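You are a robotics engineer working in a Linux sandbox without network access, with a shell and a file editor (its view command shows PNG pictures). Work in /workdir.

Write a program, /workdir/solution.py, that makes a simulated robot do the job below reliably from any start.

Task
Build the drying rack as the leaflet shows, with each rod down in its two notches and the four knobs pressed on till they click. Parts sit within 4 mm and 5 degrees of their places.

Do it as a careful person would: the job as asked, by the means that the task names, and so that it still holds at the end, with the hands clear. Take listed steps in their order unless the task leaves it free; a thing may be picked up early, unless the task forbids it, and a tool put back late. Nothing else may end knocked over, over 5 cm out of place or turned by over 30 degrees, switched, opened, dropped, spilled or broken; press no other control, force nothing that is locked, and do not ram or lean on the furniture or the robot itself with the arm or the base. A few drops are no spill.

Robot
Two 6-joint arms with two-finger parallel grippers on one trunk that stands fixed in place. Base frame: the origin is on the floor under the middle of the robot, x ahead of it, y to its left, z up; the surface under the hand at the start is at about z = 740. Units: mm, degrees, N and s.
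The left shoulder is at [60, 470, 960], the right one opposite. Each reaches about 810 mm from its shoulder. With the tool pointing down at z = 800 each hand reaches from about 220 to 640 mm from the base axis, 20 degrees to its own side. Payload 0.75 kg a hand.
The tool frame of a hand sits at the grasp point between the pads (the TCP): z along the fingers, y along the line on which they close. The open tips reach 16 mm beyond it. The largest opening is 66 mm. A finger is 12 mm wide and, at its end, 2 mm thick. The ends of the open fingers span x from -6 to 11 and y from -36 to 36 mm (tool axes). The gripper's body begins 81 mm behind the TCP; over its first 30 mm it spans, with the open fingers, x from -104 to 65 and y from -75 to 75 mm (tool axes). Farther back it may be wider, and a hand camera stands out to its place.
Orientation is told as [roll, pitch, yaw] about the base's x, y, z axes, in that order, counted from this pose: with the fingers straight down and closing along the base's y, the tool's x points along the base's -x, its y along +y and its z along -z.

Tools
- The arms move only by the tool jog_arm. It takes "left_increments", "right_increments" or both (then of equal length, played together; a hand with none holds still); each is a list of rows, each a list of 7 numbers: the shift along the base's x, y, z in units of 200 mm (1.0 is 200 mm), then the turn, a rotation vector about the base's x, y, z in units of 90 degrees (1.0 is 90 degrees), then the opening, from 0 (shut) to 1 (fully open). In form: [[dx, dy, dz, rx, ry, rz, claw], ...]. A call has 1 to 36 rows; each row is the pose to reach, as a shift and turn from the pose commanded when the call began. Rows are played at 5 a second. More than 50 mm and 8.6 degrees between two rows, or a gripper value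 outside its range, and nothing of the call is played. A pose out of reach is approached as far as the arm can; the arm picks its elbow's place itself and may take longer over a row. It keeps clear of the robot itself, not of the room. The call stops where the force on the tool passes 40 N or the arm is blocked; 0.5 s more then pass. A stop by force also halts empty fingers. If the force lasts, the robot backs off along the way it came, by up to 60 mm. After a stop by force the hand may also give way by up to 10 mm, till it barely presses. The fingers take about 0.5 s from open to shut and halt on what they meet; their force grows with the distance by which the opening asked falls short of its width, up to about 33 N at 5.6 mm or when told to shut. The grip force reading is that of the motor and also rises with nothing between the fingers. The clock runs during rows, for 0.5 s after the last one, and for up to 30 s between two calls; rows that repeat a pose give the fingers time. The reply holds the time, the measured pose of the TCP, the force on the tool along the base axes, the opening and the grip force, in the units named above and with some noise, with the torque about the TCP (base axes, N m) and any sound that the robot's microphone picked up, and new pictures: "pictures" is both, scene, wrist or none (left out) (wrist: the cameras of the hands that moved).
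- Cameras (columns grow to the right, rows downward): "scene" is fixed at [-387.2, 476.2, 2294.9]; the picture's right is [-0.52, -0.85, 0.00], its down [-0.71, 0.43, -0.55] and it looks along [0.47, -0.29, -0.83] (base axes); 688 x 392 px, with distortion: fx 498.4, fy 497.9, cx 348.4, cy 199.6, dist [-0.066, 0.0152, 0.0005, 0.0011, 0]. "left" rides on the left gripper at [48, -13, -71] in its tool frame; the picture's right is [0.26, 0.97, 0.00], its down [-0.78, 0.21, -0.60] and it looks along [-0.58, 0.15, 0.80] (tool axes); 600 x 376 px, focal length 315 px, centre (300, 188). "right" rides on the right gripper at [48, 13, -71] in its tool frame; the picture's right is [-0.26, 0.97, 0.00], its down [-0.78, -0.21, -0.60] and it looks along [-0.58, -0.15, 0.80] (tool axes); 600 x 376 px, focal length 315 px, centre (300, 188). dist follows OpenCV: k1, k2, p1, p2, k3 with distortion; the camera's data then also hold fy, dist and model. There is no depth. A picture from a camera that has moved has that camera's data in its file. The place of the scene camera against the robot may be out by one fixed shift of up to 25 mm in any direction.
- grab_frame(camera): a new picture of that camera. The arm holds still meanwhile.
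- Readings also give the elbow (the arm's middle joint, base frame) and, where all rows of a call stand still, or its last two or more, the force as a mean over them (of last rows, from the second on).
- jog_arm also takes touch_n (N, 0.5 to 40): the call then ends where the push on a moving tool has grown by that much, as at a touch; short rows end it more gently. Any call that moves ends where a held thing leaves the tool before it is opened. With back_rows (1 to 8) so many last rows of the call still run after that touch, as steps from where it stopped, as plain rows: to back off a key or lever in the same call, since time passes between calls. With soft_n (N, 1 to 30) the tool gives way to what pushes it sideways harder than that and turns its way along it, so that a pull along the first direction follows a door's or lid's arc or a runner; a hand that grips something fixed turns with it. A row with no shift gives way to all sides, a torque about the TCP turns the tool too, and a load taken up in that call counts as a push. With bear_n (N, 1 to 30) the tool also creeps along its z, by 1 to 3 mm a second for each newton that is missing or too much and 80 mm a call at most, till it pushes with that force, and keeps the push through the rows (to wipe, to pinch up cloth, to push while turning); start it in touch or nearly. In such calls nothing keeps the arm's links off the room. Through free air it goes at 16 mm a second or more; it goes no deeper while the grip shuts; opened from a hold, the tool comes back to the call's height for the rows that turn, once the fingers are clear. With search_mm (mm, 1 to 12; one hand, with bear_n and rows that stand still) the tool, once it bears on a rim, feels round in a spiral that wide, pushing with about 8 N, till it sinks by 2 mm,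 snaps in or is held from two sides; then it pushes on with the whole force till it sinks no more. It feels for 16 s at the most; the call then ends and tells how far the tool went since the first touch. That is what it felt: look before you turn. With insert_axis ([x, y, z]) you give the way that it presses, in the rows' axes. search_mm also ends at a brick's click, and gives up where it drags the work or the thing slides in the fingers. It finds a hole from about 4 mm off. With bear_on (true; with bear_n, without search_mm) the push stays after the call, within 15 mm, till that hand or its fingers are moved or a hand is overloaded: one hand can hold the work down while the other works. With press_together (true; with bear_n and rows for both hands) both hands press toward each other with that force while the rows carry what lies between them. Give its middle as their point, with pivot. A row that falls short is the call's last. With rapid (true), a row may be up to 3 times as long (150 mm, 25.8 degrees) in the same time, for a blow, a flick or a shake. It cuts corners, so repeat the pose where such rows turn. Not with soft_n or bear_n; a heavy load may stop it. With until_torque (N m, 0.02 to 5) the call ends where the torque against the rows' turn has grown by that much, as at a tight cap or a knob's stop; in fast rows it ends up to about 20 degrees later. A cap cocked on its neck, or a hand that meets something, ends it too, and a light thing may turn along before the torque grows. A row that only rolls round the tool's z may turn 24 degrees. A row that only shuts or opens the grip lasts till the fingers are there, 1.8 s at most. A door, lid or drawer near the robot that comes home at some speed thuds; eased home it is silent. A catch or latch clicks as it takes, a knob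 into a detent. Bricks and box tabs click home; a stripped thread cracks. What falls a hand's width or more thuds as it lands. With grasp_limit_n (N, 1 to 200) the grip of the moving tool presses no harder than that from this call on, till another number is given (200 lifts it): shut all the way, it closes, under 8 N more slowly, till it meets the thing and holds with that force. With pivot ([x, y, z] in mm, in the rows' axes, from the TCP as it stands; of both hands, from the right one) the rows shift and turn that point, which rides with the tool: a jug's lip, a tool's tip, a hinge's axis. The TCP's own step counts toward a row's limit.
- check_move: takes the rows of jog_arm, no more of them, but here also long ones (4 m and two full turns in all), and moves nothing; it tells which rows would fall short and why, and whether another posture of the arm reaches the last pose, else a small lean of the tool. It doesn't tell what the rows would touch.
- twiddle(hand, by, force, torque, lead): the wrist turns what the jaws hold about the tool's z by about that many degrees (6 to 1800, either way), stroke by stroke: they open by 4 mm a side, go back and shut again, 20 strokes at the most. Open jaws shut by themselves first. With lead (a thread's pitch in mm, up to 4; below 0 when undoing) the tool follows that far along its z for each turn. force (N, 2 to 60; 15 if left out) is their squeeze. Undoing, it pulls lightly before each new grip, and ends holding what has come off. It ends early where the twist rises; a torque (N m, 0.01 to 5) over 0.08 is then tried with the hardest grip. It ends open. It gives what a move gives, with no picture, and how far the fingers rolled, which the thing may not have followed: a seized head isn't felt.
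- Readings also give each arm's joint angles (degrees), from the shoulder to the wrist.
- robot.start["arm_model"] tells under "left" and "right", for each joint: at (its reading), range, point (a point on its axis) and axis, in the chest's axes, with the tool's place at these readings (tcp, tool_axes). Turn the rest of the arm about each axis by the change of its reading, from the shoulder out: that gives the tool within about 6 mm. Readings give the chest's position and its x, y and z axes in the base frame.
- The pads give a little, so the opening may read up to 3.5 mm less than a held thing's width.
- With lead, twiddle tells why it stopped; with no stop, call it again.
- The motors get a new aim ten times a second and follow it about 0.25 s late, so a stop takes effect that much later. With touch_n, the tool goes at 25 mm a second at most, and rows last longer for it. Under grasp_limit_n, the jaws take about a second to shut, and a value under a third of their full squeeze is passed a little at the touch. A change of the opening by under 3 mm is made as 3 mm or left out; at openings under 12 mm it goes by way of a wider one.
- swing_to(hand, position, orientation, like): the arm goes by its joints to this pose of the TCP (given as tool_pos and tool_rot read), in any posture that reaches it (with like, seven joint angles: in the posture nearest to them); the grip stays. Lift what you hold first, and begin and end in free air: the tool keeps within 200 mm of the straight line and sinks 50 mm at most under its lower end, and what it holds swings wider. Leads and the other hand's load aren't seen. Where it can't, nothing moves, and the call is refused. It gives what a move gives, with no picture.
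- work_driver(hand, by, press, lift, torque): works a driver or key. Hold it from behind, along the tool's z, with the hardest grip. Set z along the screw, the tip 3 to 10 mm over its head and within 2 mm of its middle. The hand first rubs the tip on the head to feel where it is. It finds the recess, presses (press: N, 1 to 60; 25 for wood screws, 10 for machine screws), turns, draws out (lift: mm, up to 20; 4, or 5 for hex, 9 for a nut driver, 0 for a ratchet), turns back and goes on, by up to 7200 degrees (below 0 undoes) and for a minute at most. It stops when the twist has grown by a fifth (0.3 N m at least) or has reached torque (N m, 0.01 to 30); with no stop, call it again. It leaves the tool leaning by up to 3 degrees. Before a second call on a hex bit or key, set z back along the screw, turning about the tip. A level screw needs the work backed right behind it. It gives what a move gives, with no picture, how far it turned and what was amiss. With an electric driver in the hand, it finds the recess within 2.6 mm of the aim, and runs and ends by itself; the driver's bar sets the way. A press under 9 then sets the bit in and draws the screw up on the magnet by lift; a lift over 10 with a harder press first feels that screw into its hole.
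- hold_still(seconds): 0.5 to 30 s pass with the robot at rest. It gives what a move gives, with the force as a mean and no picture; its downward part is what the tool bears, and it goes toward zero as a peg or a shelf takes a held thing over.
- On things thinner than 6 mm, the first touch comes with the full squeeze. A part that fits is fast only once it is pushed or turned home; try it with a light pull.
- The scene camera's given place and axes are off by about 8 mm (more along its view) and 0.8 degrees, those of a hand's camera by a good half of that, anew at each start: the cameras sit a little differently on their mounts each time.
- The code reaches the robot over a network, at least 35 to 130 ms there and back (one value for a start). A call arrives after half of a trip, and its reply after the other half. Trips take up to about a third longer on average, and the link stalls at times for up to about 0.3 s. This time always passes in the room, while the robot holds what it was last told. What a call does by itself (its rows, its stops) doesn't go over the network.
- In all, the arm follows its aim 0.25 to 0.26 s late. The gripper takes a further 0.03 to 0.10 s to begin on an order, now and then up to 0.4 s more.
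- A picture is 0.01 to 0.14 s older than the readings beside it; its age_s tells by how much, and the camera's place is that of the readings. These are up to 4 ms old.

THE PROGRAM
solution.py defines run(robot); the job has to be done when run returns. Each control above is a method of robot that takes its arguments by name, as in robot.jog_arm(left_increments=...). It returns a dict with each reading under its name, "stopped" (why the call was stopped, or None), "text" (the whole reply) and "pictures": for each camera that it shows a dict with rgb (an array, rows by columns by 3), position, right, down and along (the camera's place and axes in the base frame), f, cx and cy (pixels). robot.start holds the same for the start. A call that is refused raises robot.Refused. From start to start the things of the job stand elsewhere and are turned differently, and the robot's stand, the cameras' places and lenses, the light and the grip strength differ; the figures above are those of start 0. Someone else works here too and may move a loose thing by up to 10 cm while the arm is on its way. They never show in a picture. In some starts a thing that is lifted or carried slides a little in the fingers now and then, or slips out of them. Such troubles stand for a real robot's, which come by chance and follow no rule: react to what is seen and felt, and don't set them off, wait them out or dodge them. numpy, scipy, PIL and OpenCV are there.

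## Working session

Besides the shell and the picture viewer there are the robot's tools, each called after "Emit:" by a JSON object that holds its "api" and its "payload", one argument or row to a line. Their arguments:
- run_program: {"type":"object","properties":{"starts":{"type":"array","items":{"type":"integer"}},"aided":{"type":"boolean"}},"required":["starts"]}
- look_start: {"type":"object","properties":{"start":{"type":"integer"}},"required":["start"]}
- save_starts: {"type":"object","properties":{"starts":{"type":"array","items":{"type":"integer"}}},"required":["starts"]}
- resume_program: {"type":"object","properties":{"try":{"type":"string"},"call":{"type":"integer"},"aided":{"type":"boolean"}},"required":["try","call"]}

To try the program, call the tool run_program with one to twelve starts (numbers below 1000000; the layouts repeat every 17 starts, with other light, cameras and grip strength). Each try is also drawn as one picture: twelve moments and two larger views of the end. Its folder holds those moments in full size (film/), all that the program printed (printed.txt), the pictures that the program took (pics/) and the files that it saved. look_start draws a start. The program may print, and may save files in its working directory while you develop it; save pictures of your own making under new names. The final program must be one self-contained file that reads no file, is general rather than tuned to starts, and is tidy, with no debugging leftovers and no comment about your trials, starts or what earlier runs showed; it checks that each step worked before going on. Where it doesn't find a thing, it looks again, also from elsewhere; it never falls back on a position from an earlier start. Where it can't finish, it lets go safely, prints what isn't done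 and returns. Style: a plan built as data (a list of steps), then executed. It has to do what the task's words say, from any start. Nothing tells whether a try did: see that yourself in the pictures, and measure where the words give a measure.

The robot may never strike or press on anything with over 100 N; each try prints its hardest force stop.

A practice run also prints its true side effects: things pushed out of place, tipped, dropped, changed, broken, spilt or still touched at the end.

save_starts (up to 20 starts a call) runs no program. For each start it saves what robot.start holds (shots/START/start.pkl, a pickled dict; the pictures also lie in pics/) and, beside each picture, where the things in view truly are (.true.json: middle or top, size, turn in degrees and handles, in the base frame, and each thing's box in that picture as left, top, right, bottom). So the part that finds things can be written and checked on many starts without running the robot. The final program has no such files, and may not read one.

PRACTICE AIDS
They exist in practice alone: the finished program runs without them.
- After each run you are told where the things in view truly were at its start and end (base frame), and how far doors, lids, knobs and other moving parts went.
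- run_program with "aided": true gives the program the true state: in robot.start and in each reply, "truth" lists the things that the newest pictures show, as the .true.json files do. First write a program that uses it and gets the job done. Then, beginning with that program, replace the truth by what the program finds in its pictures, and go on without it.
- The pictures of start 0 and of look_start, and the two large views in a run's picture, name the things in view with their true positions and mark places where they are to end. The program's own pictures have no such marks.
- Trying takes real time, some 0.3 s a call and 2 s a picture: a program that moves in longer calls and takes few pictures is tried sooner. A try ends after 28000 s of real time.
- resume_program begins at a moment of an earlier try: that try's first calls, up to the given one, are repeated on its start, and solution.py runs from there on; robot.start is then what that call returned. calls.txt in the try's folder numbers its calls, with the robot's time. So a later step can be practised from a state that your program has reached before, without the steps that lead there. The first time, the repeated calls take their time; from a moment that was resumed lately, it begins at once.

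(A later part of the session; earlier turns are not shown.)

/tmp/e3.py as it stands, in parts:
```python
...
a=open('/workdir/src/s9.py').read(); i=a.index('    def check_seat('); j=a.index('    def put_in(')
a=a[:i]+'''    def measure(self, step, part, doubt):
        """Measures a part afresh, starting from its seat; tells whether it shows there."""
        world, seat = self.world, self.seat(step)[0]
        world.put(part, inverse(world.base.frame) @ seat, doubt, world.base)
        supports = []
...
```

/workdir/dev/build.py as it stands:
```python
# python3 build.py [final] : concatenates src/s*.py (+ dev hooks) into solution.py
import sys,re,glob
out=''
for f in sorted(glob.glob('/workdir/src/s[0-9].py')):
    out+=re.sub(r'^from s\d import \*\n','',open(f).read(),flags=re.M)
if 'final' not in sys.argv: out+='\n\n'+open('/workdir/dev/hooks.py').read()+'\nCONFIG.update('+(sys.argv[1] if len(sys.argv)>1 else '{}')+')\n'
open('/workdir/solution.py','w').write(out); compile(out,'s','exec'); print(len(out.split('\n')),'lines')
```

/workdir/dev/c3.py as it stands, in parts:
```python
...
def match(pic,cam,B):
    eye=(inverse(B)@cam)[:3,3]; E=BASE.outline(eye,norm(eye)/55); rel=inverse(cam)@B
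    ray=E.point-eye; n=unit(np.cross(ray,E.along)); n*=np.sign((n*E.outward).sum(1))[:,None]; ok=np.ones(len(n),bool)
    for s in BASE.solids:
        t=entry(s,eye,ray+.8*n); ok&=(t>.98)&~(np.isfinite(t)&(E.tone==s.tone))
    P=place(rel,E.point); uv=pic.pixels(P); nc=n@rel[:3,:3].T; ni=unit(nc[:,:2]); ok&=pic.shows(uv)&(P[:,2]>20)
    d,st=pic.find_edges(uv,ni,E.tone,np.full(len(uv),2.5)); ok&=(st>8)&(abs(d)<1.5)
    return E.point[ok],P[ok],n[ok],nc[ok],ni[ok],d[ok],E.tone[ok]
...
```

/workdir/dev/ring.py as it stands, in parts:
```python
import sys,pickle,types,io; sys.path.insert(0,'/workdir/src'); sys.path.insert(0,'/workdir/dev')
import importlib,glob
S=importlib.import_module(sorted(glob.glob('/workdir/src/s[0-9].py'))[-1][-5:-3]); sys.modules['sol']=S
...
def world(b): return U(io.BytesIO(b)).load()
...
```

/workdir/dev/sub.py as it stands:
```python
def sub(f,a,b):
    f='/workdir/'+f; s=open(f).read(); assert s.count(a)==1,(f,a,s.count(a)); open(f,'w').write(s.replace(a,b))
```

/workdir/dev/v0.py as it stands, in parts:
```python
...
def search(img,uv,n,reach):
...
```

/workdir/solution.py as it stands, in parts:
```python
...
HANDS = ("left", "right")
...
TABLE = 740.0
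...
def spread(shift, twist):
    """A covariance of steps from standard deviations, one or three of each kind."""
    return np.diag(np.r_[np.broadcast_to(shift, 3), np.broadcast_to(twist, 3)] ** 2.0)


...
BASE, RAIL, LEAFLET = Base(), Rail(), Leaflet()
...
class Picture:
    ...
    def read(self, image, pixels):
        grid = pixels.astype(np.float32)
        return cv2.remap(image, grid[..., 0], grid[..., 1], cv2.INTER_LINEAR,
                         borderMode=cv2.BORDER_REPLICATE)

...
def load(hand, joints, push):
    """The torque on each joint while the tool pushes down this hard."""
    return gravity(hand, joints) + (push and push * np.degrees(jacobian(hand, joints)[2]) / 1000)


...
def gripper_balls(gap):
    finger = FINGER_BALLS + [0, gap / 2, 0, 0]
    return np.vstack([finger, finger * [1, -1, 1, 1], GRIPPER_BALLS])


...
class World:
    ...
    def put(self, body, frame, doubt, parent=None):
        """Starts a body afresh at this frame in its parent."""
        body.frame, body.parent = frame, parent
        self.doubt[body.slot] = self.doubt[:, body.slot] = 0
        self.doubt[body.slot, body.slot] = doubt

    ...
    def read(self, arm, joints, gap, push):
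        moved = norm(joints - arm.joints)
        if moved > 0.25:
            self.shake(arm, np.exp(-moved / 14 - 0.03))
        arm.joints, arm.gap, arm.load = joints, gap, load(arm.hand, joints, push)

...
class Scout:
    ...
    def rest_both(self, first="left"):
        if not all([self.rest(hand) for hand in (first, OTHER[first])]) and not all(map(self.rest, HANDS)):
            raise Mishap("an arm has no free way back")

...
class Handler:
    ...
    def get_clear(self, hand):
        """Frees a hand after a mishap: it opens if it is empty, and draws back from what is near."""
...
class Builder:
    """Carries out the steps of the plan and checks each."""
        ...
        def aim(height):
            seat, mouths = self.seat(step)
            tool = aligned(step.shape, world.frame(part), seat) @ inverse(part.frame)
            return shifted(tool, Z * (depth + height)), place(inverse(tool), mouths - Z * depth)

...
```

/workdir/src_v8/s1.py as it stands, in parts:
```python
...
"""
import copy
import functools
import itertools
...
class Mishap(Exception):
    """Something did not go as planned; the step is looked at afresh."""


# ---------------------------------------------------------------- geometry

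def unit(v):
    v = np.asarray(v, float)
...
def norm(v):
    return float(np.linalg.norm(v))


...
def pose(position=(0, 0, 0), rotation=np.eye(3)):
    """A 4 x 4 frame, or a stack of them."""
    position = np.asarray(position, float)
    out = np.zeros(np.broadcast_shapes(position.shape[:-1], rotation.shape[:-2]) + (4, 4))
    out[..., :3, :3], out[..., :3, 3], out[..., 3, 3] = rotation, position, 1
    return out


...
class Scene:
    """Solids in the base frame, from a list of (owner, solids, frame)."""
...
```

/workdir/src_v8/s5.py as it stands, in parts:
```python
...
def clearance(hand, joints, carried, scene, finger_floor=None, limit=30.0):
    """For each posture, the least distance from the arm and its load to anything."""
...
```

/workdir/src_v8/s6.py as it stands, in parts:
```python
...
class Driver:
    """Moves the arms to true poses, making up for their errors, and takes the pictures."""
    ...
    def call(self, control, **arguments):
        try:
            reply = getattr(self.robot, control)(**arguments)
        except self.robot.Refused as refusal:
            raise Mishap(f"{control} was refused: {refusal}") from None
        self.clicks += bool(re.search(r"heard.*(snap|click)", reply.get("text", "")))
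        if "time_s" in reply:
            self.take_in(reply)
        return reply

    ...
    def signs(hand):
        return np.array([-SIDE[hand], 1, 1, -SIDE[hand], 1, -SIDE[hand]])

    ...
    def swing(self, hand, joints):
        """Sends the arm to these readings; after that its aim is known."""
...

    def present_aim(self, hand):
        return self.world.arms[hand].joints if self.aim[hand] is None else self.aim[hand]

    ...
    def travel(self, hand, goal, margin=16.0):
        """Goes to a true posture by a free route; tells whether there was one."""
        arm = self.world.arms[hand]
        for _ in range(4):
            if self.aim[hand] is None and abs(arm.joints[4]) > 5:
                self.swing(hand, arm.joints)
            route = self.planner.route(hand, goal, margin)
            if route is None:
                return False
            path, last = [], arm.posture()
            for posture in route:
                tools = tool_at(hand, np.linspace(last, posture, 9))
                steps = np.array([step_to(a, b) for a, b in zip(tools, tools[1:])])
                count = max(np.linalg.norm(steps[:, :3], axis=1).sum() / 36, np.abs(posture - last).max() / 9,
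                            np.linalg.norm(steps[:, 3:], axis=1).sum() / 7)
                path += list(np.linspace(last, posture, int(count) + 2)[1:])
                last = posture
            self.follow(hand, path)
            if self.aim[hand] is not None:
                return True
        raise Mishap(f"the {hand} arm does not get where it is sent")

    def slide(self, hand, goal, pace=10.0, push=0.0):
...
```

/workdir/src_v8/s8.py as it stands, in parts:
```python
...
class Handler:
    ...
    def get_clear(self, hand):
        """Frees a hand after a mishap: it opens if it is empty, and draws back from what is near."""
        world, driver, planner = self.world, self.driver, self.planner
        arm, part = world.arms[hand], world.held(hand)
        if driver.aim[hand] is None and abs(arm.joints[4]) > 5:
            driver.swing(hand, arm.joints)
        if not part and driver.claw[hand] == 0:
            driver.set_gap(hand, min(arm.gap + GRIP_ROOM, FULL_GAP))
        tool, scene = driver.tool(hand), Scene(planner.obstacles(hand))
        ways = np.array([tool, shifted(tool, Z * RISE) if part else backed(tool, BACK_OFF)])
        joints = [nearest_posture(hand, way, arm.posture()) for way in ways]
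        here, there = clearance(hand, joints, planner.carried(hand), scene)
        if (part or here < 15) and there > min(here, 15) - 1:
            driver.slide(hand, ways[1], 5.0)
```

View /workdir/runs/031_start602/film.png

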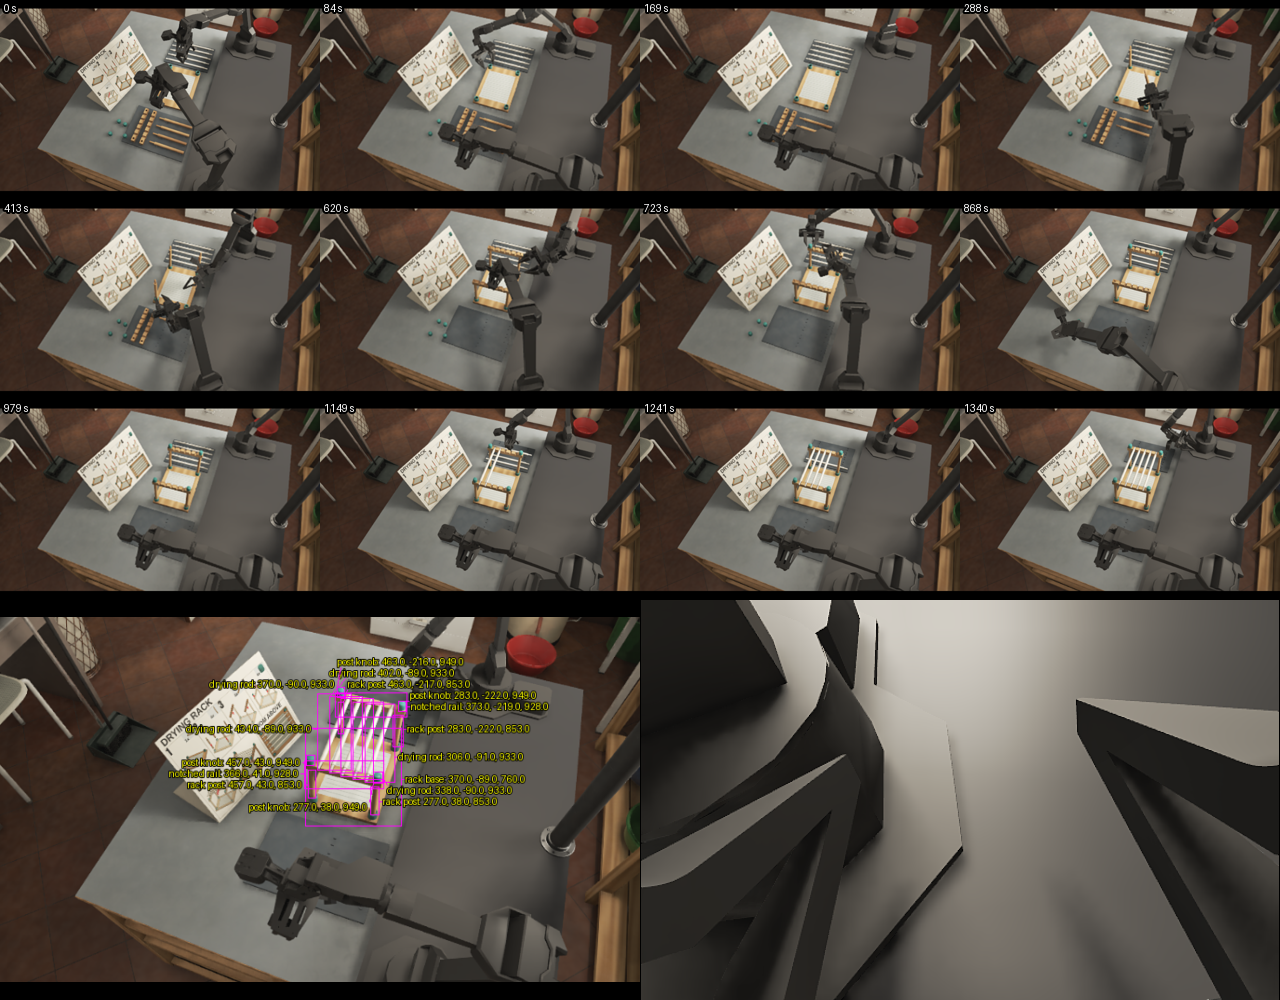

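```bash
cd /workdir && sed -n '/^def clearance/,/^class Planner/p' src/s5.py; sed -n '/    def obstacles/,/^    def [a-z_]*(/p;/    def route/,$p' src/s5.py; for d in runs/03[01]_*; do echo -n "${d##*start}:$(awk '$1>20 && /swing_to/' $d/calls.txt | wc -l) "; done; echo; python3 - <<'E'
import json,glob
for k in ('768_left','773_right'):
    print(k,json.load(open(f'/workdir/runs/031_start602/pics/{k}.json')))
E
cat > /tmp/probe.py <<'E'
def run(robot):
    print(robot.start["text"][-1500:])
E
cp /tmp/probe.py solution.py
```

```text
def clearance(hand, joints, carried, scene, finger_floor=None, limit=30.0):
    """For each posture, the least distance from the arm and its load to anything."""
    centres, radii = arm_balls(hand, joints, carried)
    gaps = scene.distance(centres, radii + limit) - radii
    heights = centres[..., 2] - radii - TABLE - BOARD
    fingers, count = 2 * len(FINGER_BALLS), len(carried)
    if finger_floor is not None:
        heights[:, :fingers] = np.where(heights[:, :fingers] + TABLE + BOARD > finger_floor, limit, -1)
    pedestal = np.broadcast_to(SHOULDER[hand] - np.outer([20, 110], Z), (len(centres), 2, 3))
    own = np.concatenate([centres[:, count:count + 4], centres[:, -5:], pedestal], axis=1)
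    apart = np.linalg.norm(centres[:, fingers:count, None] - own[:, None], axis=-1)
    apart -= radii[fingers:count, None] + np.r_[45, 30, 30, 30, [35] * 5, 70, 100]
    return np.minimum(np.minimum(gaps, heights).min(1), apart.min((1, 2)))


class Passage:
    """The search for a route between two postures; near them less than the margin will do."""

    def __init__(self, hand, start, goal, carried, scene, margin):
        self.hand, self.carried, self.scene, self.margin = hand, carried, scene, margin
        self.ends = np.array([start, goal])
        self.end_points = origin(tool_at(hand, self.ends))
        self.end_room = clearance(hand, self.ends, carried, scene, limit=margin + 1)

    def free(self, joints, extra=0.0):
        away = np.linalg.norm(origin(tool_at(self.hand, joints))[:, None] - self.end_points, axis=-1)
        needed = np.minimum((self.end_room - 1.5 + 0.12 * away).min(1), self.margin) + extra
        in_range = ((joints > JOINT_RANGE[0] - 1) & (joints < JOINT_RANGE[1] + 1)).all(1)
        return in_range & (clearance(self.hand, joints, self.carried, self.scene, limit=self.margin + 2) > needed)

    def straight(self, a, b):
        count = int(np.abs((b - a) * [1, 1, 0.8, 0.4, 0.5, 0.3]).max() / 1.2) + 3
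        return self.free(np.linspace(a, b, count)[1:]).all()

    def near(self, end, tools):
        both = postures(self.hand, np.array(tools)).reshape(-1, 6)
        return both[np.abs(both - end).max(1) < 110]

    def detours(self, random):
        """Postures above, behind and round both ends, and between them."""
        start, goal = self.ends
        nodes = [start + random.rand(50, 1) * (goal - start) - [0, 22, 0, 0, 0, 0]
                 + random.randn(50, 6) * [14, 14, 16, 20, 20, 25]]
        for end, tool in zip(self.ends, tool_at(self.hand, self.ends)):
            nodes += [self.near(end, [shifted(tool, Z * height) for height in (50, 110, 190)]
                                + [backed(tool, distance) for distance in (50, 110)]),
                      end - np.outer([12, 25, 40], np.eye(6)[1]),
                      end - [0, 10, 0, 0, 0, 0] + random.randn(8, 6) * [8, 8, 10, 12, 12, 15]]
        return np.vstack(nodes)

    def wriggle(self, random):
        """Postures that lead out of a narrow start, from a tree of small steps."""
        def marks(joints):
            tools = tool_at(self.hand, joints)
            points = np.array([(0, 0, -120), self.carried[len(gripper_balls(0)), :3], self.carried[-1, :3]])
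            return (points @ tools[:, :3, :3].transpose(0, 2, 1) + origin(tools)[:, None]).reshape(-1, 9)

        tool, tree, parents = tool_at(self.hand, self.ends[0]), self.ends[:1], [0]
        for _ in range(90):
            aims = self.near(self.ends[0], pose(origin(tool) + random.randn(150, 3) * 130 + 80 * Z,
                                                turns(random.randn(150, 3) * [15, 15, 45]) @ tool[:3, :3]))
            distances = cdist(marks(aims), marks(tree))
            nearest = distances.argmin(1)
            steps = tree[nearest] + (aims - tree[nearest]) * np.minimum(22 / distances.min(1), 1)[:, None]
            good = self.free(steps, 0.7) & (steps[:, 2] > 27)
            tree, parents = np.vstack([tree, steps[good]]), parents + list(nearest[good])
            away = np.linalg.norm((marks(tree) - marks(tree[:1])).reshape(-1, 3, 3), axis=2).min(1)
            if away.max() > 250:
                break
        chain = [away.argmax()]
        while chain[-1]:
            chain.append(parents[chain[-1]])
        return tree[chain[:-1]]

    def shortest(self, nodes):
        nodes = np.vstack([self.ends, nodes[self.free(nodes) & (nodes[:, 2] > 27)]])
        lengths = np.linalg.norm((nodes[:, None] - nodes) * [1, 1, 1, 0.5, 0.5, 0.4], axis=-1)
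        lengths, proven = 3 + lengths + lengths ** 2 / 150, set()
        for _ in range(600):
            costs, before = dijkstra(lengths, indices=0, return_predecessors=True)
            if costs[1] > 1e5:
                break
            chain = [1]
            while chain[0] != 0:
                chain.insert(0, before[chain[0]])
            for a, b in zip(chain, chain[1:]):
                if (a, b) not in proven and not self.straight(nodes[a], nodes[b]):
                    lengths[a, b] = lengths[b, a] = 1e6
                    break
                proven.add((a, b))
            else:
                return list(nodes[chain[1:]])
        return None

    def find(self, random):
        if self.end_room[1] < -2:
            return None
        if self.straight(*self.ends):
            return [self.ends[1]]
        for attempt in range(3):
            nodes = self.detours(random)
            if attempt and len(self.carried) > len(gripper_balls(0)):
                nodes = np.vstack([nodes, self.wriggle(random)])
            route = self.shortest(nodes)
            if route:
                return route
        return None


class Planner:
    def obstacles(self, hand, other_arm=True, without=()):
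        world = self.world
        bodies = [body for body in world.known() if body is not world.held(hand) and body not in without]
        return world.solids(bodies, [OTHER[hand]] if other_arm else [])

    def carried(self, hand):
    def route(self, hand, goal, margin):
        """Postures between which the arm can go straight by its joints; None if there are none."""
        start, scene = self.world.arms[hand].posture(), Scene(self.obstacles(hand))
        return Passage(hand, start, goal, self.carried(hand), scene, margin).find(self.random)
500:0 520:0 521:1 530:1 533:0 568:0 600:0 601:0 602:2 603:0 604:0 605:1 606:0 607:0 608:2 609:0 610:0 611:0 
768_left {'position': [164.5, 157.9, 1044.6], 'right': [-0.6631, -0.5349, -0.5236], 'down': [-0.0498, 0.7295, -0.6821], 'along': [0.7469, -0.4262, -0.5104], 'f': 315.3, 'cx': 300.0, 'cy': 188.0, 'age_s': 0.032}
773_right {'position': [336.3, -366.1, 1020.7], 'right': [0.9297, -0.0174, 0.368], 'down': [0.2854, -0.5976, -0.7493], 'along': [0.233, 0.8016, -0.5506], 'f': 315.3, 'cx': 300.0, 'cy': 188.0, 'age_s': 0.033}
```

Emit:
{"api": "resume_program", "payload": {
  "try": "031_start602",
  "call": 732
}}

```text
start 602: the program ran to its end; ended at 1339 s after 0 calls; force stops 0; side effects: none; picture: runs/032_start602/film.png
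truly, at the start (base frame, mm): rack base middle [370.0, -89.0, 760.0], turned -89.0 degrees; rack post middle [305.0, 299.0, 756.0], turned -90.0 degrees; rack post middle [305.0, 249.0, 756.0], turned -90.0 degrees; rack post middle [305.0, 199.0, 756.0], turned -90.0 degrees; rack post middle [305.0, 149.0, 756.0], turned -90.0 degrees; notched rail middle [435.0, 225.0, 758.0], turned 0.0 degrees; notched rail middle [483.0, 225.0, 758.0], turned 0.0 degrees; drying rod middle [375.0, -288.0, 754.0], turned -90.0 degrees; drying rod middle [375.0, -332.0, 754.0], turned -90.0 degrees; drying rod middle [375.0, -376.0, 754.0], turned -90.0 degrees; drying rod middle [375.0, -420.0, 754.0], turned -90.0 degrees; drying rod middle [375.0, -464.0, 754.0], turned -90.0 degrees; post knob middle [619.0, 327.0, 750.0], turned 65.0 degrees; post knob middle [608.0, 243.0, 750.0], turned 109.0 degrees; post knob middle [566.0, 249.0, 750.0], turned 6.0 degrees; post knob middle [535.0, 315.0, 758.0], turned -154.0 degrees
truly, at the end (base frame, mm): rack base middle [370.0, -89.0, 760.0], turned -89.0 degrees; rack post middle [463.0, -217.0, 853.0], turned 175.0 degrees; rack post middle [283.0, -222.0, 853.0], turned 172.0 degrees; rack post middle [457.0, 43.0, 853.0], turned -126.0 degrees; rack post middle [277.0, 38.0, 853.0], turned -140.0 degrees; notched rail middle [373.0, -219.0, 928.0], turned 91.0 degrees; notched rail middle [366.0, 41.0, 928.0], turned 91.0 degrees; drying rod middle [306.0, -91.0, 933.0], turned 2.0 degrees; drying rod middle [338.0, -90.0, 933.0], turned 2.0 degrees; drying rod middle [370.0, -90.0, 933.0], turned 2.0 degrees; drying rod middle [402.0, -89.0, 933.0], turned 2.0 degrees; drying rod middle [434.0, -89.0, 933.0], turned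 2.0 degrees; post knob middle [457.0, 43.0, 949.0], turned 65.0 degrees; post knob middle [277.0, 38.0, 949.0], turned 79.0 degrees; post knob middle [283.0, -222.0, 949.0], turned -42.0 degrees; post knob middle [463.0, -216.0, 949.0], turned -124.0 degrees
time_s: 1339.2
left_tool_pos: [324.9, 469.5, 1096.6]
left_tool_rot: [-1.8, -16.2, 2.5]
left_contact_force: [0.0, -0.6, -0.9]
left_wrist_torque: [0.04, -0.04, 0.02]
left_finger_gap: 65.8
left_grip_force: 0.1
left_joint angles: [-0.9, -28.1, 0.0, 111.3, 1.4, 80.6, 1.2]
left_elbow: [-28.9, 469.0, 1253.0]
right_tool_pos: [123.5, -365.3, 921.0]
right_tool_rot: [18.3, 67.7, 16.5]
right_contact_force: [-1.5, -0.2, -2.6]
right_wrist_torque: [0.02, 0.1, 0.0]
right_finger_gap: 65.5
right_grip_force: 0.1
right_joint angles: [20.7, 9.2, 0.0, 138.5, 22.4, 98.7, 5.2]
right_elbow: [159.8, -431.9, 1247.0]
right hand out of reach, approached as far as the arm can: row 15 (row 15: the arm would meet the robot's body; short by 10.0 mm and 7.0 degrees)
right joints allow a turn about the tool's z of: [130.0, 0.0]
chest position: [-0.1, -0.0, 960.1]
chest axes: [[1.0, 0.0, 0.0], [0.0, 1.0, 0.0], [0.0, 0.0, 1.0]]
```

```bash
cd /workdir && cp solution_030.py solution.py && echo restored
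```

```text
restored
```

```bash
cd /workdir && cmp solution.py solution_030.py && cat > /tmp/ed.py <<'E'
import sys; sys.path.insert(0,'/workdir/dev')
from sub import sub
sub('src/s5.py','''    apart = np.linalg.norm(centres[:, fingers:count, None] - own[:, None], axis=-1)
    apart -= radii[fingers:count, None] + np.r_''','''    apart = np.linalg.norm(centres[:, :count, None] - own[:, None], axis=-1)
    apart -= radii[:count, None] + np.r_''')
sub('src/s1.py','''    """Something did not go as planned; the step is looked at afresh."""
''','''    """Something did not go as planned; the step is looked at afresh."""


class Refusal(Mishap):
    """The robot would not make a move."""
''')
sub('src/s1.py','import copy\n','import contextlib\nimport copy\n')
sub('src/s6.py','raise Mishap(f"{control} was refused','raise Refusal(f"{control} was refused')
sub('src/s6.py','''    def present_aim(self, hand):''','''    def regain_aim(self, hand):
        """Swings an arm whose aim is unknown to where it stands, if the robot allows it there."""
        joints = self.world.arms[hand].joints
        if self.aim[hand] is None and abs(joints[4]) > 5:
            with contextlib.suppress(Refusal):
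                self.swing(hand, joints)

    def present_aim(self, hand):''')
sub('src/s6.py','''            if self.aim[hand] is None and abs(arm.joints[4]) > 5:
                self.swing(hand, arm.joints)
''','''            self.regain_aim(hand)
''')
sub('src/s8.py','''        if driver.aim[hand] is None and abs(arm.joints[4]) > 5:
            driver.swing(hand, arm.joints)
''','''        driver.regain_aim(hand)
''')
E
python3 /tmp/ed.py; grep -n "swing(" src/*.py; awk '$1>20' runs/031_start608/calls.txt | grep -B2 -A1 swing_to
python3 - <<'E'
import sys; sys.path.insert(0,'/workdir/dev')
from ring import *
q=np.array([20.7,9.2,138.5,22.4,98.7,5.2])*S.Driver.signs('right')
print('clearance at the stuck pose',S.clearance('right',q[None],S.gripper_balls(66),S.Scene([("platform",S.PLATFORM,S.pose())]),limit=60))
E
cat > /tmp/probe.py <<'E'
def run(robot):
    print("\n".join(l for l in robot.start["text"].split("\n") if not any(k in l for k in ("torque", "chest", "elbow", "grip_force"))))
E
cp /tmp/probe.py solution.py
```

```text
src/s6.py:68:    def swing(self, hand, joints):
src/s6.py:83:                self.swing(hand, joints)
src/s7.py:99:                driver.swing(hand, REST + [SIDE[hand] * waist, 0, 0, 0, 0, 0])
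136 281.1 s jog_arm
137 285.7 s jog_arm
138 286.5 s swing_to
139 287.7 s jog_arm
--
190 370.8 s jog_arm
191 375.4 s jog_arm
192 376.2 s swing_to
193 377.4 s jog_arm
clearance at the stuck pose [5.13]
```

Emit:
{"api": "resume_program", "payload": {
  "try": "031_start602",
  "call": 715
}}

```text
start 602: the program ran to its end; ended at 1290 s after 0 calls; force stops 0; side effects: none; picture: runs/033_start602/film.png
truly, at the start (base frame, mm): rack base middle [370.0, -89.0, 760.0], turned -89.0 degrees; rack post middle [305.0, 299.0, 756.0], turned -90.0 degrees; rack post middle [305.0, 249.0, 756.0], turned -90.0 degrees; rack post middle [305.0, 199.0, 756.0], turned -90.0 degrees; rack post middle [305.0, 149.0, 756.0], turned -90.0 degrees; notched rail middle [435.0, 225.0, 758.0], turned 0.0 degrees; notched rail middle [483.0, 225.0, 758.0], turned 0.0 degrees; drying rod middle [375.0, -288.0, 754.0], turned -90.0 degrees; drying rod middle [375.0, -332.0, 754.0], turned -90.0 degrees; drying rod middle [375.0, -376.0, 754.0], turned -90.0 degrees; drying rod middle [375.0, -420.0, 754.0], turned -90.0 degrees; drying rod middle [375.0, -464.0, 754.0], turned -90.0 degrees; post knob middle [619.0, 327.0, 750.0], turned 65.0 degrees; post knob middle [608.0, 243.0, 750.0], turned 109.0 degrees; post knob middle [566.0, 249.0, 750.0], turned 6.0 degrees; post knob middle [535.0, 315.0, 758.0], turned -154.0 degrees
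truly, at the end (base frame, mm): rack base middle [370.0, -89.0, 760.0], turned -89.0 degrees; rack post middle [463.0, -217.0, 853.0], turned 175.0 degrees; rack post middle [283.0, -222.0, 853.0], turned 172.0 degrees; rack post middle [457.0, 43.0, 853.0], turned -126.0 degrees; rack post middle [277.0, 38.0, 853.0], turned -140.0 degrees; notched rail middle [373.0, -219.0, 928.0], turned 91.0 degrees; notched rail middle [366.0, 41.0, 928.0], turned 91.0 degrees; drying rod middle [306.0, -91.0, 933.0], turned 2.0 degrees; drying rod middle [338.0, -90.0, 933.0], turned 2.0 degrees; drying rod middle [370.0, -90.0, 933.0], turned 2.0 degrees; drying rod middle [402.0, -89.0, 933.0], turned 2.0 degrees; drying rod middle [434.0, -89.0, 933.0], turned 2.0 degrees; post knob middle [457.0, 43.0, 949.0], turned 65.0 degrees; post knob middle [277.0, 38.0, 949.0], turned 79.0 degrees; post knob middle [283.0, -222.0, 949.0], turned -42.0 degrees; post knob middle [463.0, -216.0, 949.0], turned -124.0 degrees
time_s: 1290.2
left_tool_pos: [109.4, -15.5, 1094.0]
left_tool_rot: [41.3, 73.5, -147.3]
left_contact_force: [-1.5, -3.1, -1.0]
left_finger_gap: 65.8
left_joint angles: [107.5, 25.4, 0.0, 77.9, -76.3, 94.6, -64.3]
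left hand out of reach, approached as far as the arm can: row 2 (row 2: the arm would meet the other arm; short by 4.0 mm and 1.0 degrees)
right_tool_pos: [281.6, -100.4, 975.9]
right_tool_rot: [-35.9, 25.7, 74.3]
right_contact_force: [-1.8, -2.6, -1.2]
right_finger_gap: 25.5
right_joint angles: [74.8, 28.4, 0.0, 75.9, -36.3, 99.5, -6.5]
left joints allow a turn about the tool's z of: [110.0, 0.0]
```

```bash
cd /workdir && python3 dev/build.py final
```

```text
2469 lines
```

```bash
cd /workdir && grep -n "travel(" src/*.py && python3 - <<'E'
import sys; sys.path.insert(0,'/workdir/dev')
from sub import sub
sub('src/s6.py','''        raise Mishap(f"the {hand} arm does not get where it is sent")
''','''        return False
''')
sub('src/s6.py','"""Goes to a true posture by a free route; tells whether there was one."""','"""Goes to a true posture by a free route; tells whether it got there."""')
E
python3 dev/build.py final && cp solution.py solution_034.py && cat >> solution.py <<'E'


def run(robot):
    b = Builder(robot)
    call = b.driver.call
    def logged(control, **k):
        try:
            r = call(control, **k)
        except Mishap as m:
            print(control, "->", m); raise
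        print(control, r.get("right_tool_pos"), [l for l in r["text"].split("\n") if "short" in l])
        return r
    b.driver.call = logged
    b.world.put(b.world.base, pose((370, -89, TABLE)), spread(1, 1))
    for part, at in zip(b.world.parts, BASE.SOCKETS.values()):
        b.world.put(part, pose(at + Z * 113), spread(1, 1), b.world.base)
    for hand in HANDS:
        b.handler.get_clear(hand)
    b.scout.rest_both()
    print("at rest", [np.round(a.joints, 1).tolist() for a in b.world.arms.values()])
E
```

```text
src/s6.py:125:    def travel(self, hand, goal, margin=16.0):
src/s7.py:18:            return self.driver.travel(hand, REST) or self.driver.travel(hand, REST, 6.0)
src/s7.py:27:        if not self.driver.travel(hand, posture, margin):
src/s7.py:30:            if not self.driver.travel(hand, posture, margin / 2):
src/s7.py:68:            if self.driver.travel(hand, posture, min(margin, 40.0) - 8):
2469 lines
```

Emit:
{"api": "resume_program", "payload": {
  "try": "031_start602",
  "call": 732
}}

```text
start 602: the program ran to its end; ended at 1348 s after 5 calls; force stops 0; side effects: none; picture: runs/034_start602/film.png
truly, at the start (base frame, mm): rack base middle [370.0, -89.0, 760.0], turned -89.0 degrees; rack post middle [305.0, 299.0, 756.0], turned -90.0 degrees; rack post middle [305.0, 249.0, 756.0], turned -90.0 degrees; rack post middle [305.0, 199.0, 756.0], turned -90.0 degrees; rack post middle [305.0, 149.0, 756.0], turned -90.0 degrees; notched rail middle [435.0, 225.0, 758.0], turned 0.0 degrees; notched rail middle [483.0, 225.0, 758.0], turned 0.0 degrees; drying rod middle [375.0, -288.0, 754.0], turned -90.0 degrees; drying rod middle [375.0, -332.0, 754.0], turned -90.0 degrees; drying rod middle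 [375.0, -376.0, 754.0], turned -90.0 degrees; drying rod middle [375.0, -420.0, 754.0], turned -90.0 degrees; drying rod middle [375.0, -464.0, 754.0], turned -90.0 degrees; post knob middle [619.0, 327.0, 750.0], turned 65.0 degrees; post knob middle [608.0, 243.0, 750.0], turned 109.0 degrees; post knob middle [566.0, 249.0, 750.0], turned 6.0 degrees; post knob middle [535.0, 315.0, 758.0], turned -154.0 degrees
truly, at the end (base frame, mm): rack base middle [370.0, -89.0, 760.0], turned -89.0 degrees; rack post middle [463.0, -217.0, 853.0], turned 175.0 degrees; rack post middle [283.0, -222.0, 853.0], turned 172.0 degrees; rack post middle [457.0, 43.0, 853.0], turned -126.0 degrees; rack post middle [277.0, 38.0, 853.0], turned -140.0 degrees; notched rail middle [373.0, -219.0, 928.0], turned 91.0 degrees; notched rail middle [366.0, 41.0, 928.0], turned 91.0 degrees; drying rod middle [306.0, -91.0, 933.0], turned 2.0 degrees; drying rod middle [338.0, -90.0, 933.0], turned 2.0 degrees; drying rod middle [370.0, -90.0, 933.0], turned 2.0 degrees; drying rod middle [402.0, -89.0, 933.0], turned 2.0 degrees; drying rod middle [434.0, -89.0, 933.0], turned 2.0 degrees; post knob middle [457.0, 43.0, 949.0], turned 65.0 degrees; post knob middle [277.0, 38.0, 949.0], turned 79.0 degrees; post knob middle [283.0, -222.0, 949.0], turned -42.0 degrees; post knob middle [463.0, -216.0, 949.0], turned -124.0 degrees
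swing_to [123.8, -365.2, 920.8] []
swing_to -> swing_to was refused: it found no way there; nothing moved
jog_arm [167.6, -365.9, 938.3] []
swing_to [167.7, -365.9, 938.4] []
jog_arm [332.1, -469.3, 1095.2] []
at rest [[1.0, -28.1, 111.3, -1.5, 80.6, -1.2], [0.3, -28.1, 111.9, -0.2, 77.9, 0.1]]
```

```bash
cd /workdir && python3 dev/build.py final && cmp solution.py solution_034.py && cat src/s8.py
```

```text
2469 lines
from s7 import *


# ---------------------------------------------------------------- handling the parts

# How deep a part goes in, over how much of that its seat guides it, the hardest push on it,
# how near to its seat it may be let go, and whether it clicks home.
Fitting = namedtuple("Fitting", "depth guide push slack clicks", defaults=[False])
FITTINGS = {POST: Fitting(22.0, 18.0, 24.0, 2.8), RAIL: Fitting(30.0, 26.0, 18.0, 2.8),
            KNOB: Fitting(10.0, 6.0, 36.0, 6.5, True), ROD: Fitting(9.0, 0.0, 0.0, 2.8)}
BY_FINGERTIPS = FITTINGS[KNOB]._replace(push=54.0)
ON_TABLE = Fitting(0.0, 0.0, 3.0, 0.0)
HARDEST_PUSH = 35.0
HOVER = 16.0


def alike(shape, frame):
    """All the frames in which a part fills the same seat."""
    frames = spun(shape, frame)
    if shape in (RAIL, ROD):
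        frames = np.concatenate([frames, frames @ turned((Z if shape is RAIL else Y) * 180)])
    return frames


def aligned(shape, frame, seat):
    """The frame that fills the seat and is turned least from the part's present one."""
    if not shape.round:
        return min(alike(shape, seat), key=lambda goal: norm(step_to(frame, goal)[3:]))
    axis = seat[:3, 2] * (np.sign(seat[:3, 2] @ frame[:3, 2]) if shape is ROD else 1)
    return pose(origin(seat), turn(turn_between(frame[:3, 2], axis)) @ frame[:3, :3])


class Handler:
    """Picks parts up, passes them between the hands and lets them down."""

    def __init__(self, world, planner, driver, scout):
        self.world, self.planner, self.driver, self.scout = world, planner, driver, scout
        self.unseen = 0

    def in_hand(self):
        return next(filter(None, map(self.world.held, HANDS)), None)

    def lose(self, part, how):
        self.world.forget(part)
        raise Mishap(f"the {part.shape.name} {how}")

    def approach(self, hand, goal, pace, across, upright):
        """Brings the open fingers to a frame, or a little over it if their tips touch down."""
        driver = self.driver
        driver.slide(hand, goal, pace)
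        for _ in range(3):
            if driver.force[hand] > TOUCH:
                goal = shifted(goal, 1.5 * Z)
            driver.settle(hand, goal, [PAD], across, upright)
            if driver.force[hand] <= TOUCH:
                return

    def take(self, hand, part, choice):
        """Grips a part, from the table or from the other hand, and checks that it is held."""
        world, driver, arm = self.world, self.driver, self.world.arms[hand]
        giver = part.parent.hand if isinstance(part.parent, Arm) else None
        grip = inverse(world.frame(part)) @ choice.tool
        driver.set_gap(hand, open_gap(part.shape))
        self.scout.reach(hand, nearest_posture(hand, backed(choice.tool, BACK_OFF), choice.joints))
        world.loosen(part, spread(0.5, 0.4))
        for distance, pace, across, upright in ((14.0, 10.0, 2.5, 4.0), (0.0, 4.0, 1.4, 1.4)):
            if self.scout.look(hand)[1].get(part, 1.0) < 0.45:
                if giver:
                    raise Mishap(f"the {part.shape.name} has shifted in the fingers")
                self.lose(part, "is not where it was")
            self.approach(hand, backed(world.frame(part) @ grip, distance), pace, across, upright)
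        driver.set_gap(hand, 0)
        if abs(arm.gap - 2 * part.shape.radius + 1.5) > 3.5:
            driver.set_gap(hand, open_gap(part.shape))
            if giver:
                raise Mishap(f"the {part.shape.name} is not between the fingers")
            self.lose(part, "is not between the fingers")
        world.attach(part, arm)
        world.loosen(part, spread((0.7, 1.5, 0.7), (2, 1.5, 2)))
        self.centre_between_pads(part)
        if giver:
            driver.set_gap(giver, open_gap(part.shape))
            driver.slide(giver, backed(driver.tool(giver), BACK_OFF))
        else:
            driver.slide(hand, shifted(driver.tool(hand), Z * RISE))
        self.check_grip(hand)

    def centre_between_pads(self, part):
        axis = part.frame[:3, :3] @ part.shape.axis
        held_at = origin(part.frame) + axis * (axis @ (PAD - origin(part.frame)))
        square = swung(part.frame, turn_between(axis, axis * [1, 0, 1]), held_at)
        arm = lever(origin(part.frame) - held_at)
        self.world.assume(part, shifted(square, -Y * held_at[1]), arm @ spread((30, 0.4, 30), (1, 30, 1)) @ arm.T)

    def holds(self, hand):
        part = self.world.held(hand)
        return part is not None and self.world.arms[hand].gap > 2 * part.shape.radius - 5

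    def feel_grip(self, hand):
        if self.world.held(hand) and not self.holds(hand):
            self.lose(self.world.held(hand), "has slipped out")

    def check_grip(self, hand):
        """Makes sure that the part is still in the hand, and measures how it sits there."""
        world, part = self.world, self.world.held(hand)
        self.feel_grip(hand)
        world.loosen(part, world.play(part) / 30)
        self.scout.look(hand)

    def available(self, shape):
        """The loose parts of a shape, looked for if there are none; those astray come first."""
        world = self.world
        for slopes in ((65, 85), (45, 60)):
            if not world.loose(shape):
                self.scout.survey(slopes, astray=True)
        if not world.loose(shape):
            raise Mishap(f"no {shape.name} is to be found")
        return sorted(world.loose(shape), key=lambda part: not part.astray)

    def options(self, parts, prospects):
        """The ways to pick one of these parts up: what is astray first, then the roomy and cheap ways."""
        groups = [[part for part in parts if part.astray == astray] for astray in (True, False)]
        for group, margin in itertools.product(groups, (1.5, -1.5)):
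            options = []
            for part, picker in itertools.product(group, HANDS):
                choices = self.planner.pickups(picker, part, margin)
                costs = choices.cost + prospects[picker] + norm(origin(part.frame) - SHOULDER[picker]) / 1000
                options += [(part, picker, grip, Choice(costs[grip], choices.tool[grip], choices.joints[grip]))
                            for grip in cheapest(costs, 24 // len(group))]
            yield from sorted(options, key=lambda option: option[3].cost)[:30]

    def pick_up(self, parts, hand, prospects, direct):
        """Takes the part, by the hand and grip, that promises the easiest way to its place."""
        for part, picker, grip, choice in self.options(parts, prospects):
            if part.shape is KNOB and not part.studied:
                self.scout.study(part)
                self.scout.look_for_lost()
                return
            passed = picker != hand or direct[grip] > prospects[hand][grip]
            if self.planner.way_out(picker, part, choice) and (not passed or self.planner.meeting(
                    picker, part, GRIPS[part.shape].tool[grip], prospects[OTHER[picker]])):
                self.scout.rest(OTHER[picker])
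                self.take(picker, part, choice)
                return
        self.lose(parts[0], "lies where no hand can get hold of it")

    def hand_over(self, part, prospects):
        """Passes a held part to the other hand, in the air."""
        giver = part.parent.hand
        taker = OTHER[giver]
        meeting = self.planner.meeting(giver, part, inverse(part.frame), prospects[taker])
        if meeting is None:
            self.set_down(part)
            raise Mishap(f"the {part.shape.name} cannot be passed on from this grip")
        self.scout.reach(giver, meeting.giver_joints)
        self.check_grip(giver)
        if part.shape is not KNOB:
            self.watch(part, points_along(part.shape, self.world.frame(part)), 1)
        meeting = self.planner.meeting(giver, part, inverse(part.frame), prospects[taker],
                                       self.world.frame(part)[None], margin=15.0)
        if meeting:
            self.take(taker, part, meeting.choice)
            self.scout.rest(giver)

    def fetch(self, shape, hand, goals):
        """Gets a part into the hand, gripped so that it can be left at one of the goal frames."""
        for _ in range(10):
            part = self.in_hand()
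            if part is None:
                parts = self.available(shape)
                self.pick_up(parts, hand, *self.planner.prospects(hand, parts[0], goals))
            elif part.shape is not shape:
                self.set_down(part)
            elif part.parent.hand == hand and np.isfinite(self.planner.delivery(part, goals).cost):
                return part
            else:
                self.hand_over(part, self.planner.prospects(hand, part, goals)[0])
        raise Mishap(f"no {shape.name} could be brought to the {hand} hand")

    def carry(self, part, goals, height):
        """Brings a held part to this height over the best of the goal frames; gives that one."""
        hand, choice = part.parent.hand, self.planner.delivery(part, goals)
        if not np.isfinite(choice.cost):
            raise Mishap(f"the {part.shape.name} cannot be left there with this grip")
        goal = choice.tool @ part.frame
        self.scout.reach(hand, nearest_posture(hand, shifted(choice.tool, Z * (height + 4)), choice.joints))
        return goal

    def watch(self, part, targets, count, drop=0.0):
        """Has the free hand look at these points till the held part matches so many times in a row."""
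        hand, keep_clear, matched = part.parent.hand, [], 0
        lowered = shifted(self.driver.tool(hand), -Z * drop)
        for tool in (lowered, backed(lowered, BACK_OFF)) if drop else ():
            posture = nearest_posture(hand, tool, self.world.arms[hand].posture())
            centres, radii = arm_balls(hand, posture, self.planner.carried(hand))
            keep_clear.append((hand, balls(centres[0], radii), pose()))
        for _, matches in self.scout.views(OTHER[hand], targets, (150, 200, 260, 330), (20, 32, 45, 60),
                                           count + 4, 25.0, keep_clear):
            self.feel_grip(hand)
            if part in matches:
                matched = matched + 1 if matches[part] > 0.62 else 0
            if matched == count:
                self.unseen = 0
                return
        self.unseen += 1
        raise Mishap(f"the other hand does not make out the {part.shape.name}")

    def lower(self, hand, goal, fitting):
        """Takes the tool down to a frame in short steps, harder where it sticks; gives the height left."""
        driver, clicks = self.driver, self.driver.clicks
        push, guided, left = 0.0, False, np.inf

        def height():
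            return origin(driver.tool(hand) - goal)[2]

        for _ in range(26):
            before = height()
            if not guided and before < fitting.guide:
                guided, goal = True, shifted(goal, origin(driver.tool(hand) - goal) * [1, 1, 0])
            step = np.clip(before + 0.5, 0.5, 2.0 if push else 9.0 if guided else 5.0)
            driver.slide(hand, shifted(goal, Z * (before - step)), 2.5, push)
            self.feel_grip(hand)
            left = min(left, height())
            if driver.clicks > clicks or driver.force[hand] > HARDEST_PUSH:
                break
            if before - height() < 0.3 * step or left < 0.5:
                home = left < 1.5 and not fitting.clicks
                if push >= (min(fitting.push, 6) if home or left > fitting.depth - 2 else fitting.push):
                    break
                push = min(push + (6 if driver.force[hand] < 22 else 3), fitting.push)
        driver.slide(hand, shifted(driver.tool(hand), Z * (left - height())))
        return left

    def let_go(self, hand, shape):
        world, driver, part = self.world, self.driver, self.world.held(hand)
        driver.set_gap(hand, open_gap(shape))
        world.shake(world.arms[hand], 0.5, 1.5)
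        if part:
            world.attach(part, None)
            world.loosen(part, spread(2, 3))
        driver.slide(hand, backed(driver.tool(hand), BACK_OFF), 8.0)

    def hover(self, hand, knob, tools, costs, gap):
        """Brings a hand over the best of these tool frames at a fitted knob; gives that one."""
        scene = Scene(self.planner.obstacles(hand, other_arm=False, without=[knob]))
        reach_costs, joints = self.planner.rate(hand, tools, gap, scene, rise=RISE)
        best = np.argmin(reach_costs + costs)
        if not np.isfinite(reach_costs[best]):
            raise Mishap("the knob is out of reach")
        tool = inverse(self.world.base.frame) @ tools[best]
        self.driver.set_gap(hand, max(gap, open_gap(KNOB)))
        self.scout.reach(hand, nearest_posture(hand, shifted(tools[best], Z * RISE), joints[best]))
        self.scout.look(hand)
        return self.world.base.frame @ tool

    def press(self, hand, knob, seat):
        """Presses a knob that sits loose on its tenon down with the shut fingertips."""
        driver = self.driver
        leans = np.array([pose(Z * KNOB.length / 2, turn(Y * lean) @ TOOL_DOWN) for lean in range(-45, 46, 15)])
        tools = (spun(KNOB, seat)[:, None] @ leans @ pose((-3.4, 0, -TIP))).reshape(-1, 4, 4)
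        goal = self.hover(hand, knob, tools, 6 * tools[:, 2, 2], 0.0)
        driver.set_gap(hand, 0)
        over = shifted(goal, Z * (BY_FINGERTIPS.depth + 4))
        driver.slide(hand, over, 5.0)
        driver.settle(hand, over, [PAD], 1.5, 2.0)
        self.lower(hand, goal, BY_FINGERTIPS)
        driver.slide(hand, shifted(driver.tool(hand), Z * RISE))
        driver.set_gap(hand, open_gap(KNOB))

    def straighten(self, hand, knob, lean):
        """Stands up a post whose knob leans out this far: the fingers shut where the knob belongs."""
        world, driver = self.world, self.driver
        seat, gap = pose(origin(world.frame(knob)) - lean), open_gap(KNOB) + 2 * norm(lean)
        tools = (spun(KNOB, seat)[:, None] @ GRIPS[KNOB].tool).reshape(-1, 4, 4)
        askew = 1 - (tools[:, :3, 1] @ unit(lean)) ** 2
        goal = self.hover(hand, knob, tools, 30 * askew + np.tile(GRIPS[KNOB].cost, len(SPINS)), gap)
        driver.slide(hand, goal, 6.0)
        driver.settle(hand, goal, [PAD], 0.8, 2.0)
        driver.set_gap(hand, 0)
        across = driver.tool(hand)[:3, 1]
        centred = shifted(world.frame(knob), across * (across @ origin(driver.tool(hand) - world.frame(knob))))
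        world.sway(2.0, [SIDE[hand]])
        world.assume(knob, inverse(world.base.frame) @ centred, spread(1.0, 30))
        driver.set_gap(hand, gap)
        driver.slide(hand, shifted(driver.tool(hand), Z * RISE), 8.0)
        self.scout.look(hand)

    def set_down(self, part):
        """Lays a held part on a free spot of the table."""
        world, hand, shape = self.world, part.parent.hand, part.shape
        scene = Scene(self.planner.obstacles(hand, other_arm=False))
        goals = []
        for x, y, yaw, rest in itertools.product(range(320, 560, 70), range(200, 530, 40), (0, 90, 180, 270),
                                                 shape.rests[:2 if shape is KNOB else 4]):
            frame = pose((x, SIDE[hand] * y, TABLE + shape.radius), turn(Z * yaw) @ rest)
            own = part_balls(shape, frame)
            if (scene.distance(own[:, :3], 50) > 45).all():
                goals.append(spun(shape, shifted(frame, Z * BOARD))[::2])
        if not goals:
            raise Mishap("there is no free place on the table")
        goal = self.carry(part, np.concatenate(goals), HOVER)
        self.lower(hand, shifted(goal, -Z * (BOARD + 1)) @ inverse(part.frame), ON_TABLE)
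        self.let_go(hand, shape)
        self.unseen, part.studied = 0, False
        if self.scout.look(hand)[1].get(part, 0) < 0.6:
            self.lose(part, "has not stayed where it was laid")

    def get_clear(self, hand):
        """Frees a hand after a mishap: it opens if it is empty, and draws back from what is near."""
        world, driver, planner = self.world, self.driver, self.planner
        arm, part = world.arms[hand], world.held(hand)
        driver.regain_aim(hand)
        if not part and driver.claw[hand] == 0:
            driver.set_gap(hand, min(arm.gap + GRIP_ROOM, FULL_GAP))
        tool, scene = driver.tool(hand), Scene(planner.obstacles(hand))
        ways = np.array([tool, shifted(tool, Z * RISE) if part else backed(tool, BACK_OFF)])
        joints = [nearest_posture(hand, way, arm.posture()) for way in ways]
        here, there = clearance(hand, joints, planner.carried(hand), scene)
        if (part or here < 15) and there > min(here, 15) - 1:
            driver.slide(hand, ways[1], 5.0)
```

```bash
cd /workdir && rm -rf src_v9 && cp -r src src_v9 && python3 - <<'E'
import ast,re,builtins
s=open('solution.py').read(); t=ast.parse(s)
names=set()
for n in ast.walk(t):
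    if isinstance(n,(ast.FunctionDef,ast.ClassDef)): names.add(n.name)
    if isinstance(n,ast.alias): names.add((n.asname or n.name).split('.')[0])
    if isinstance(n,ast.Name) and isinstance(n.ctx,ast.Store): names.add(n.id)
    if isinstance(n,ast.Attribute) and isinstance(n.ctx,ast.Store): names.add(n.attr)
print('used once:',[n for n in names if len(re.findall(r'\b'+n+r'\b',s))<2])
args={a.arg for n in ast.walk(t) if isinstance(n,ast.arguments) for a in n.args+n.kwonlyargs+[x for x in (n.vararg,n.kwarg) if x]}|{n.name for n in ast.walk(t) if isinstance(n,ast.ExceptHandler)}
print('undefined:',{n.id for n in ast.walk(t) if isinstance(n,ast.Name)}-names-args-set(dir(builtins)))
print([l for l in s.split('\n') if re.search(r'open\(|pickle|truth|trial[^s]|/workdir|TODO',l)])
print([l.strip() for l in s.split('\n') if re.match(r'\s*#(?! ---)',l)])
E
```

```text
used once: ['run']
undefined: set()
['                    best = max(trials, key=lambda trial: trial.support)']
['# Corners as (x, y beyond the pad, z).', '# The glossy plastic turns grey where it is seen at a slant.', "# A white rod in the gripper's shadow may be darker than what lies behind it.", '# Balls (x, y, z, radius) that enclose a finger, beyond its pad, and the rest of the gripper.', '# A joint comes to rest off its aim: by its give under load, and by a dead band of friction.', '# How deep a part goes in, over how much of that its seat guides it, the hardest push on it,', '# how near to its seat it may be let go, and whether it clicks home.']
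```

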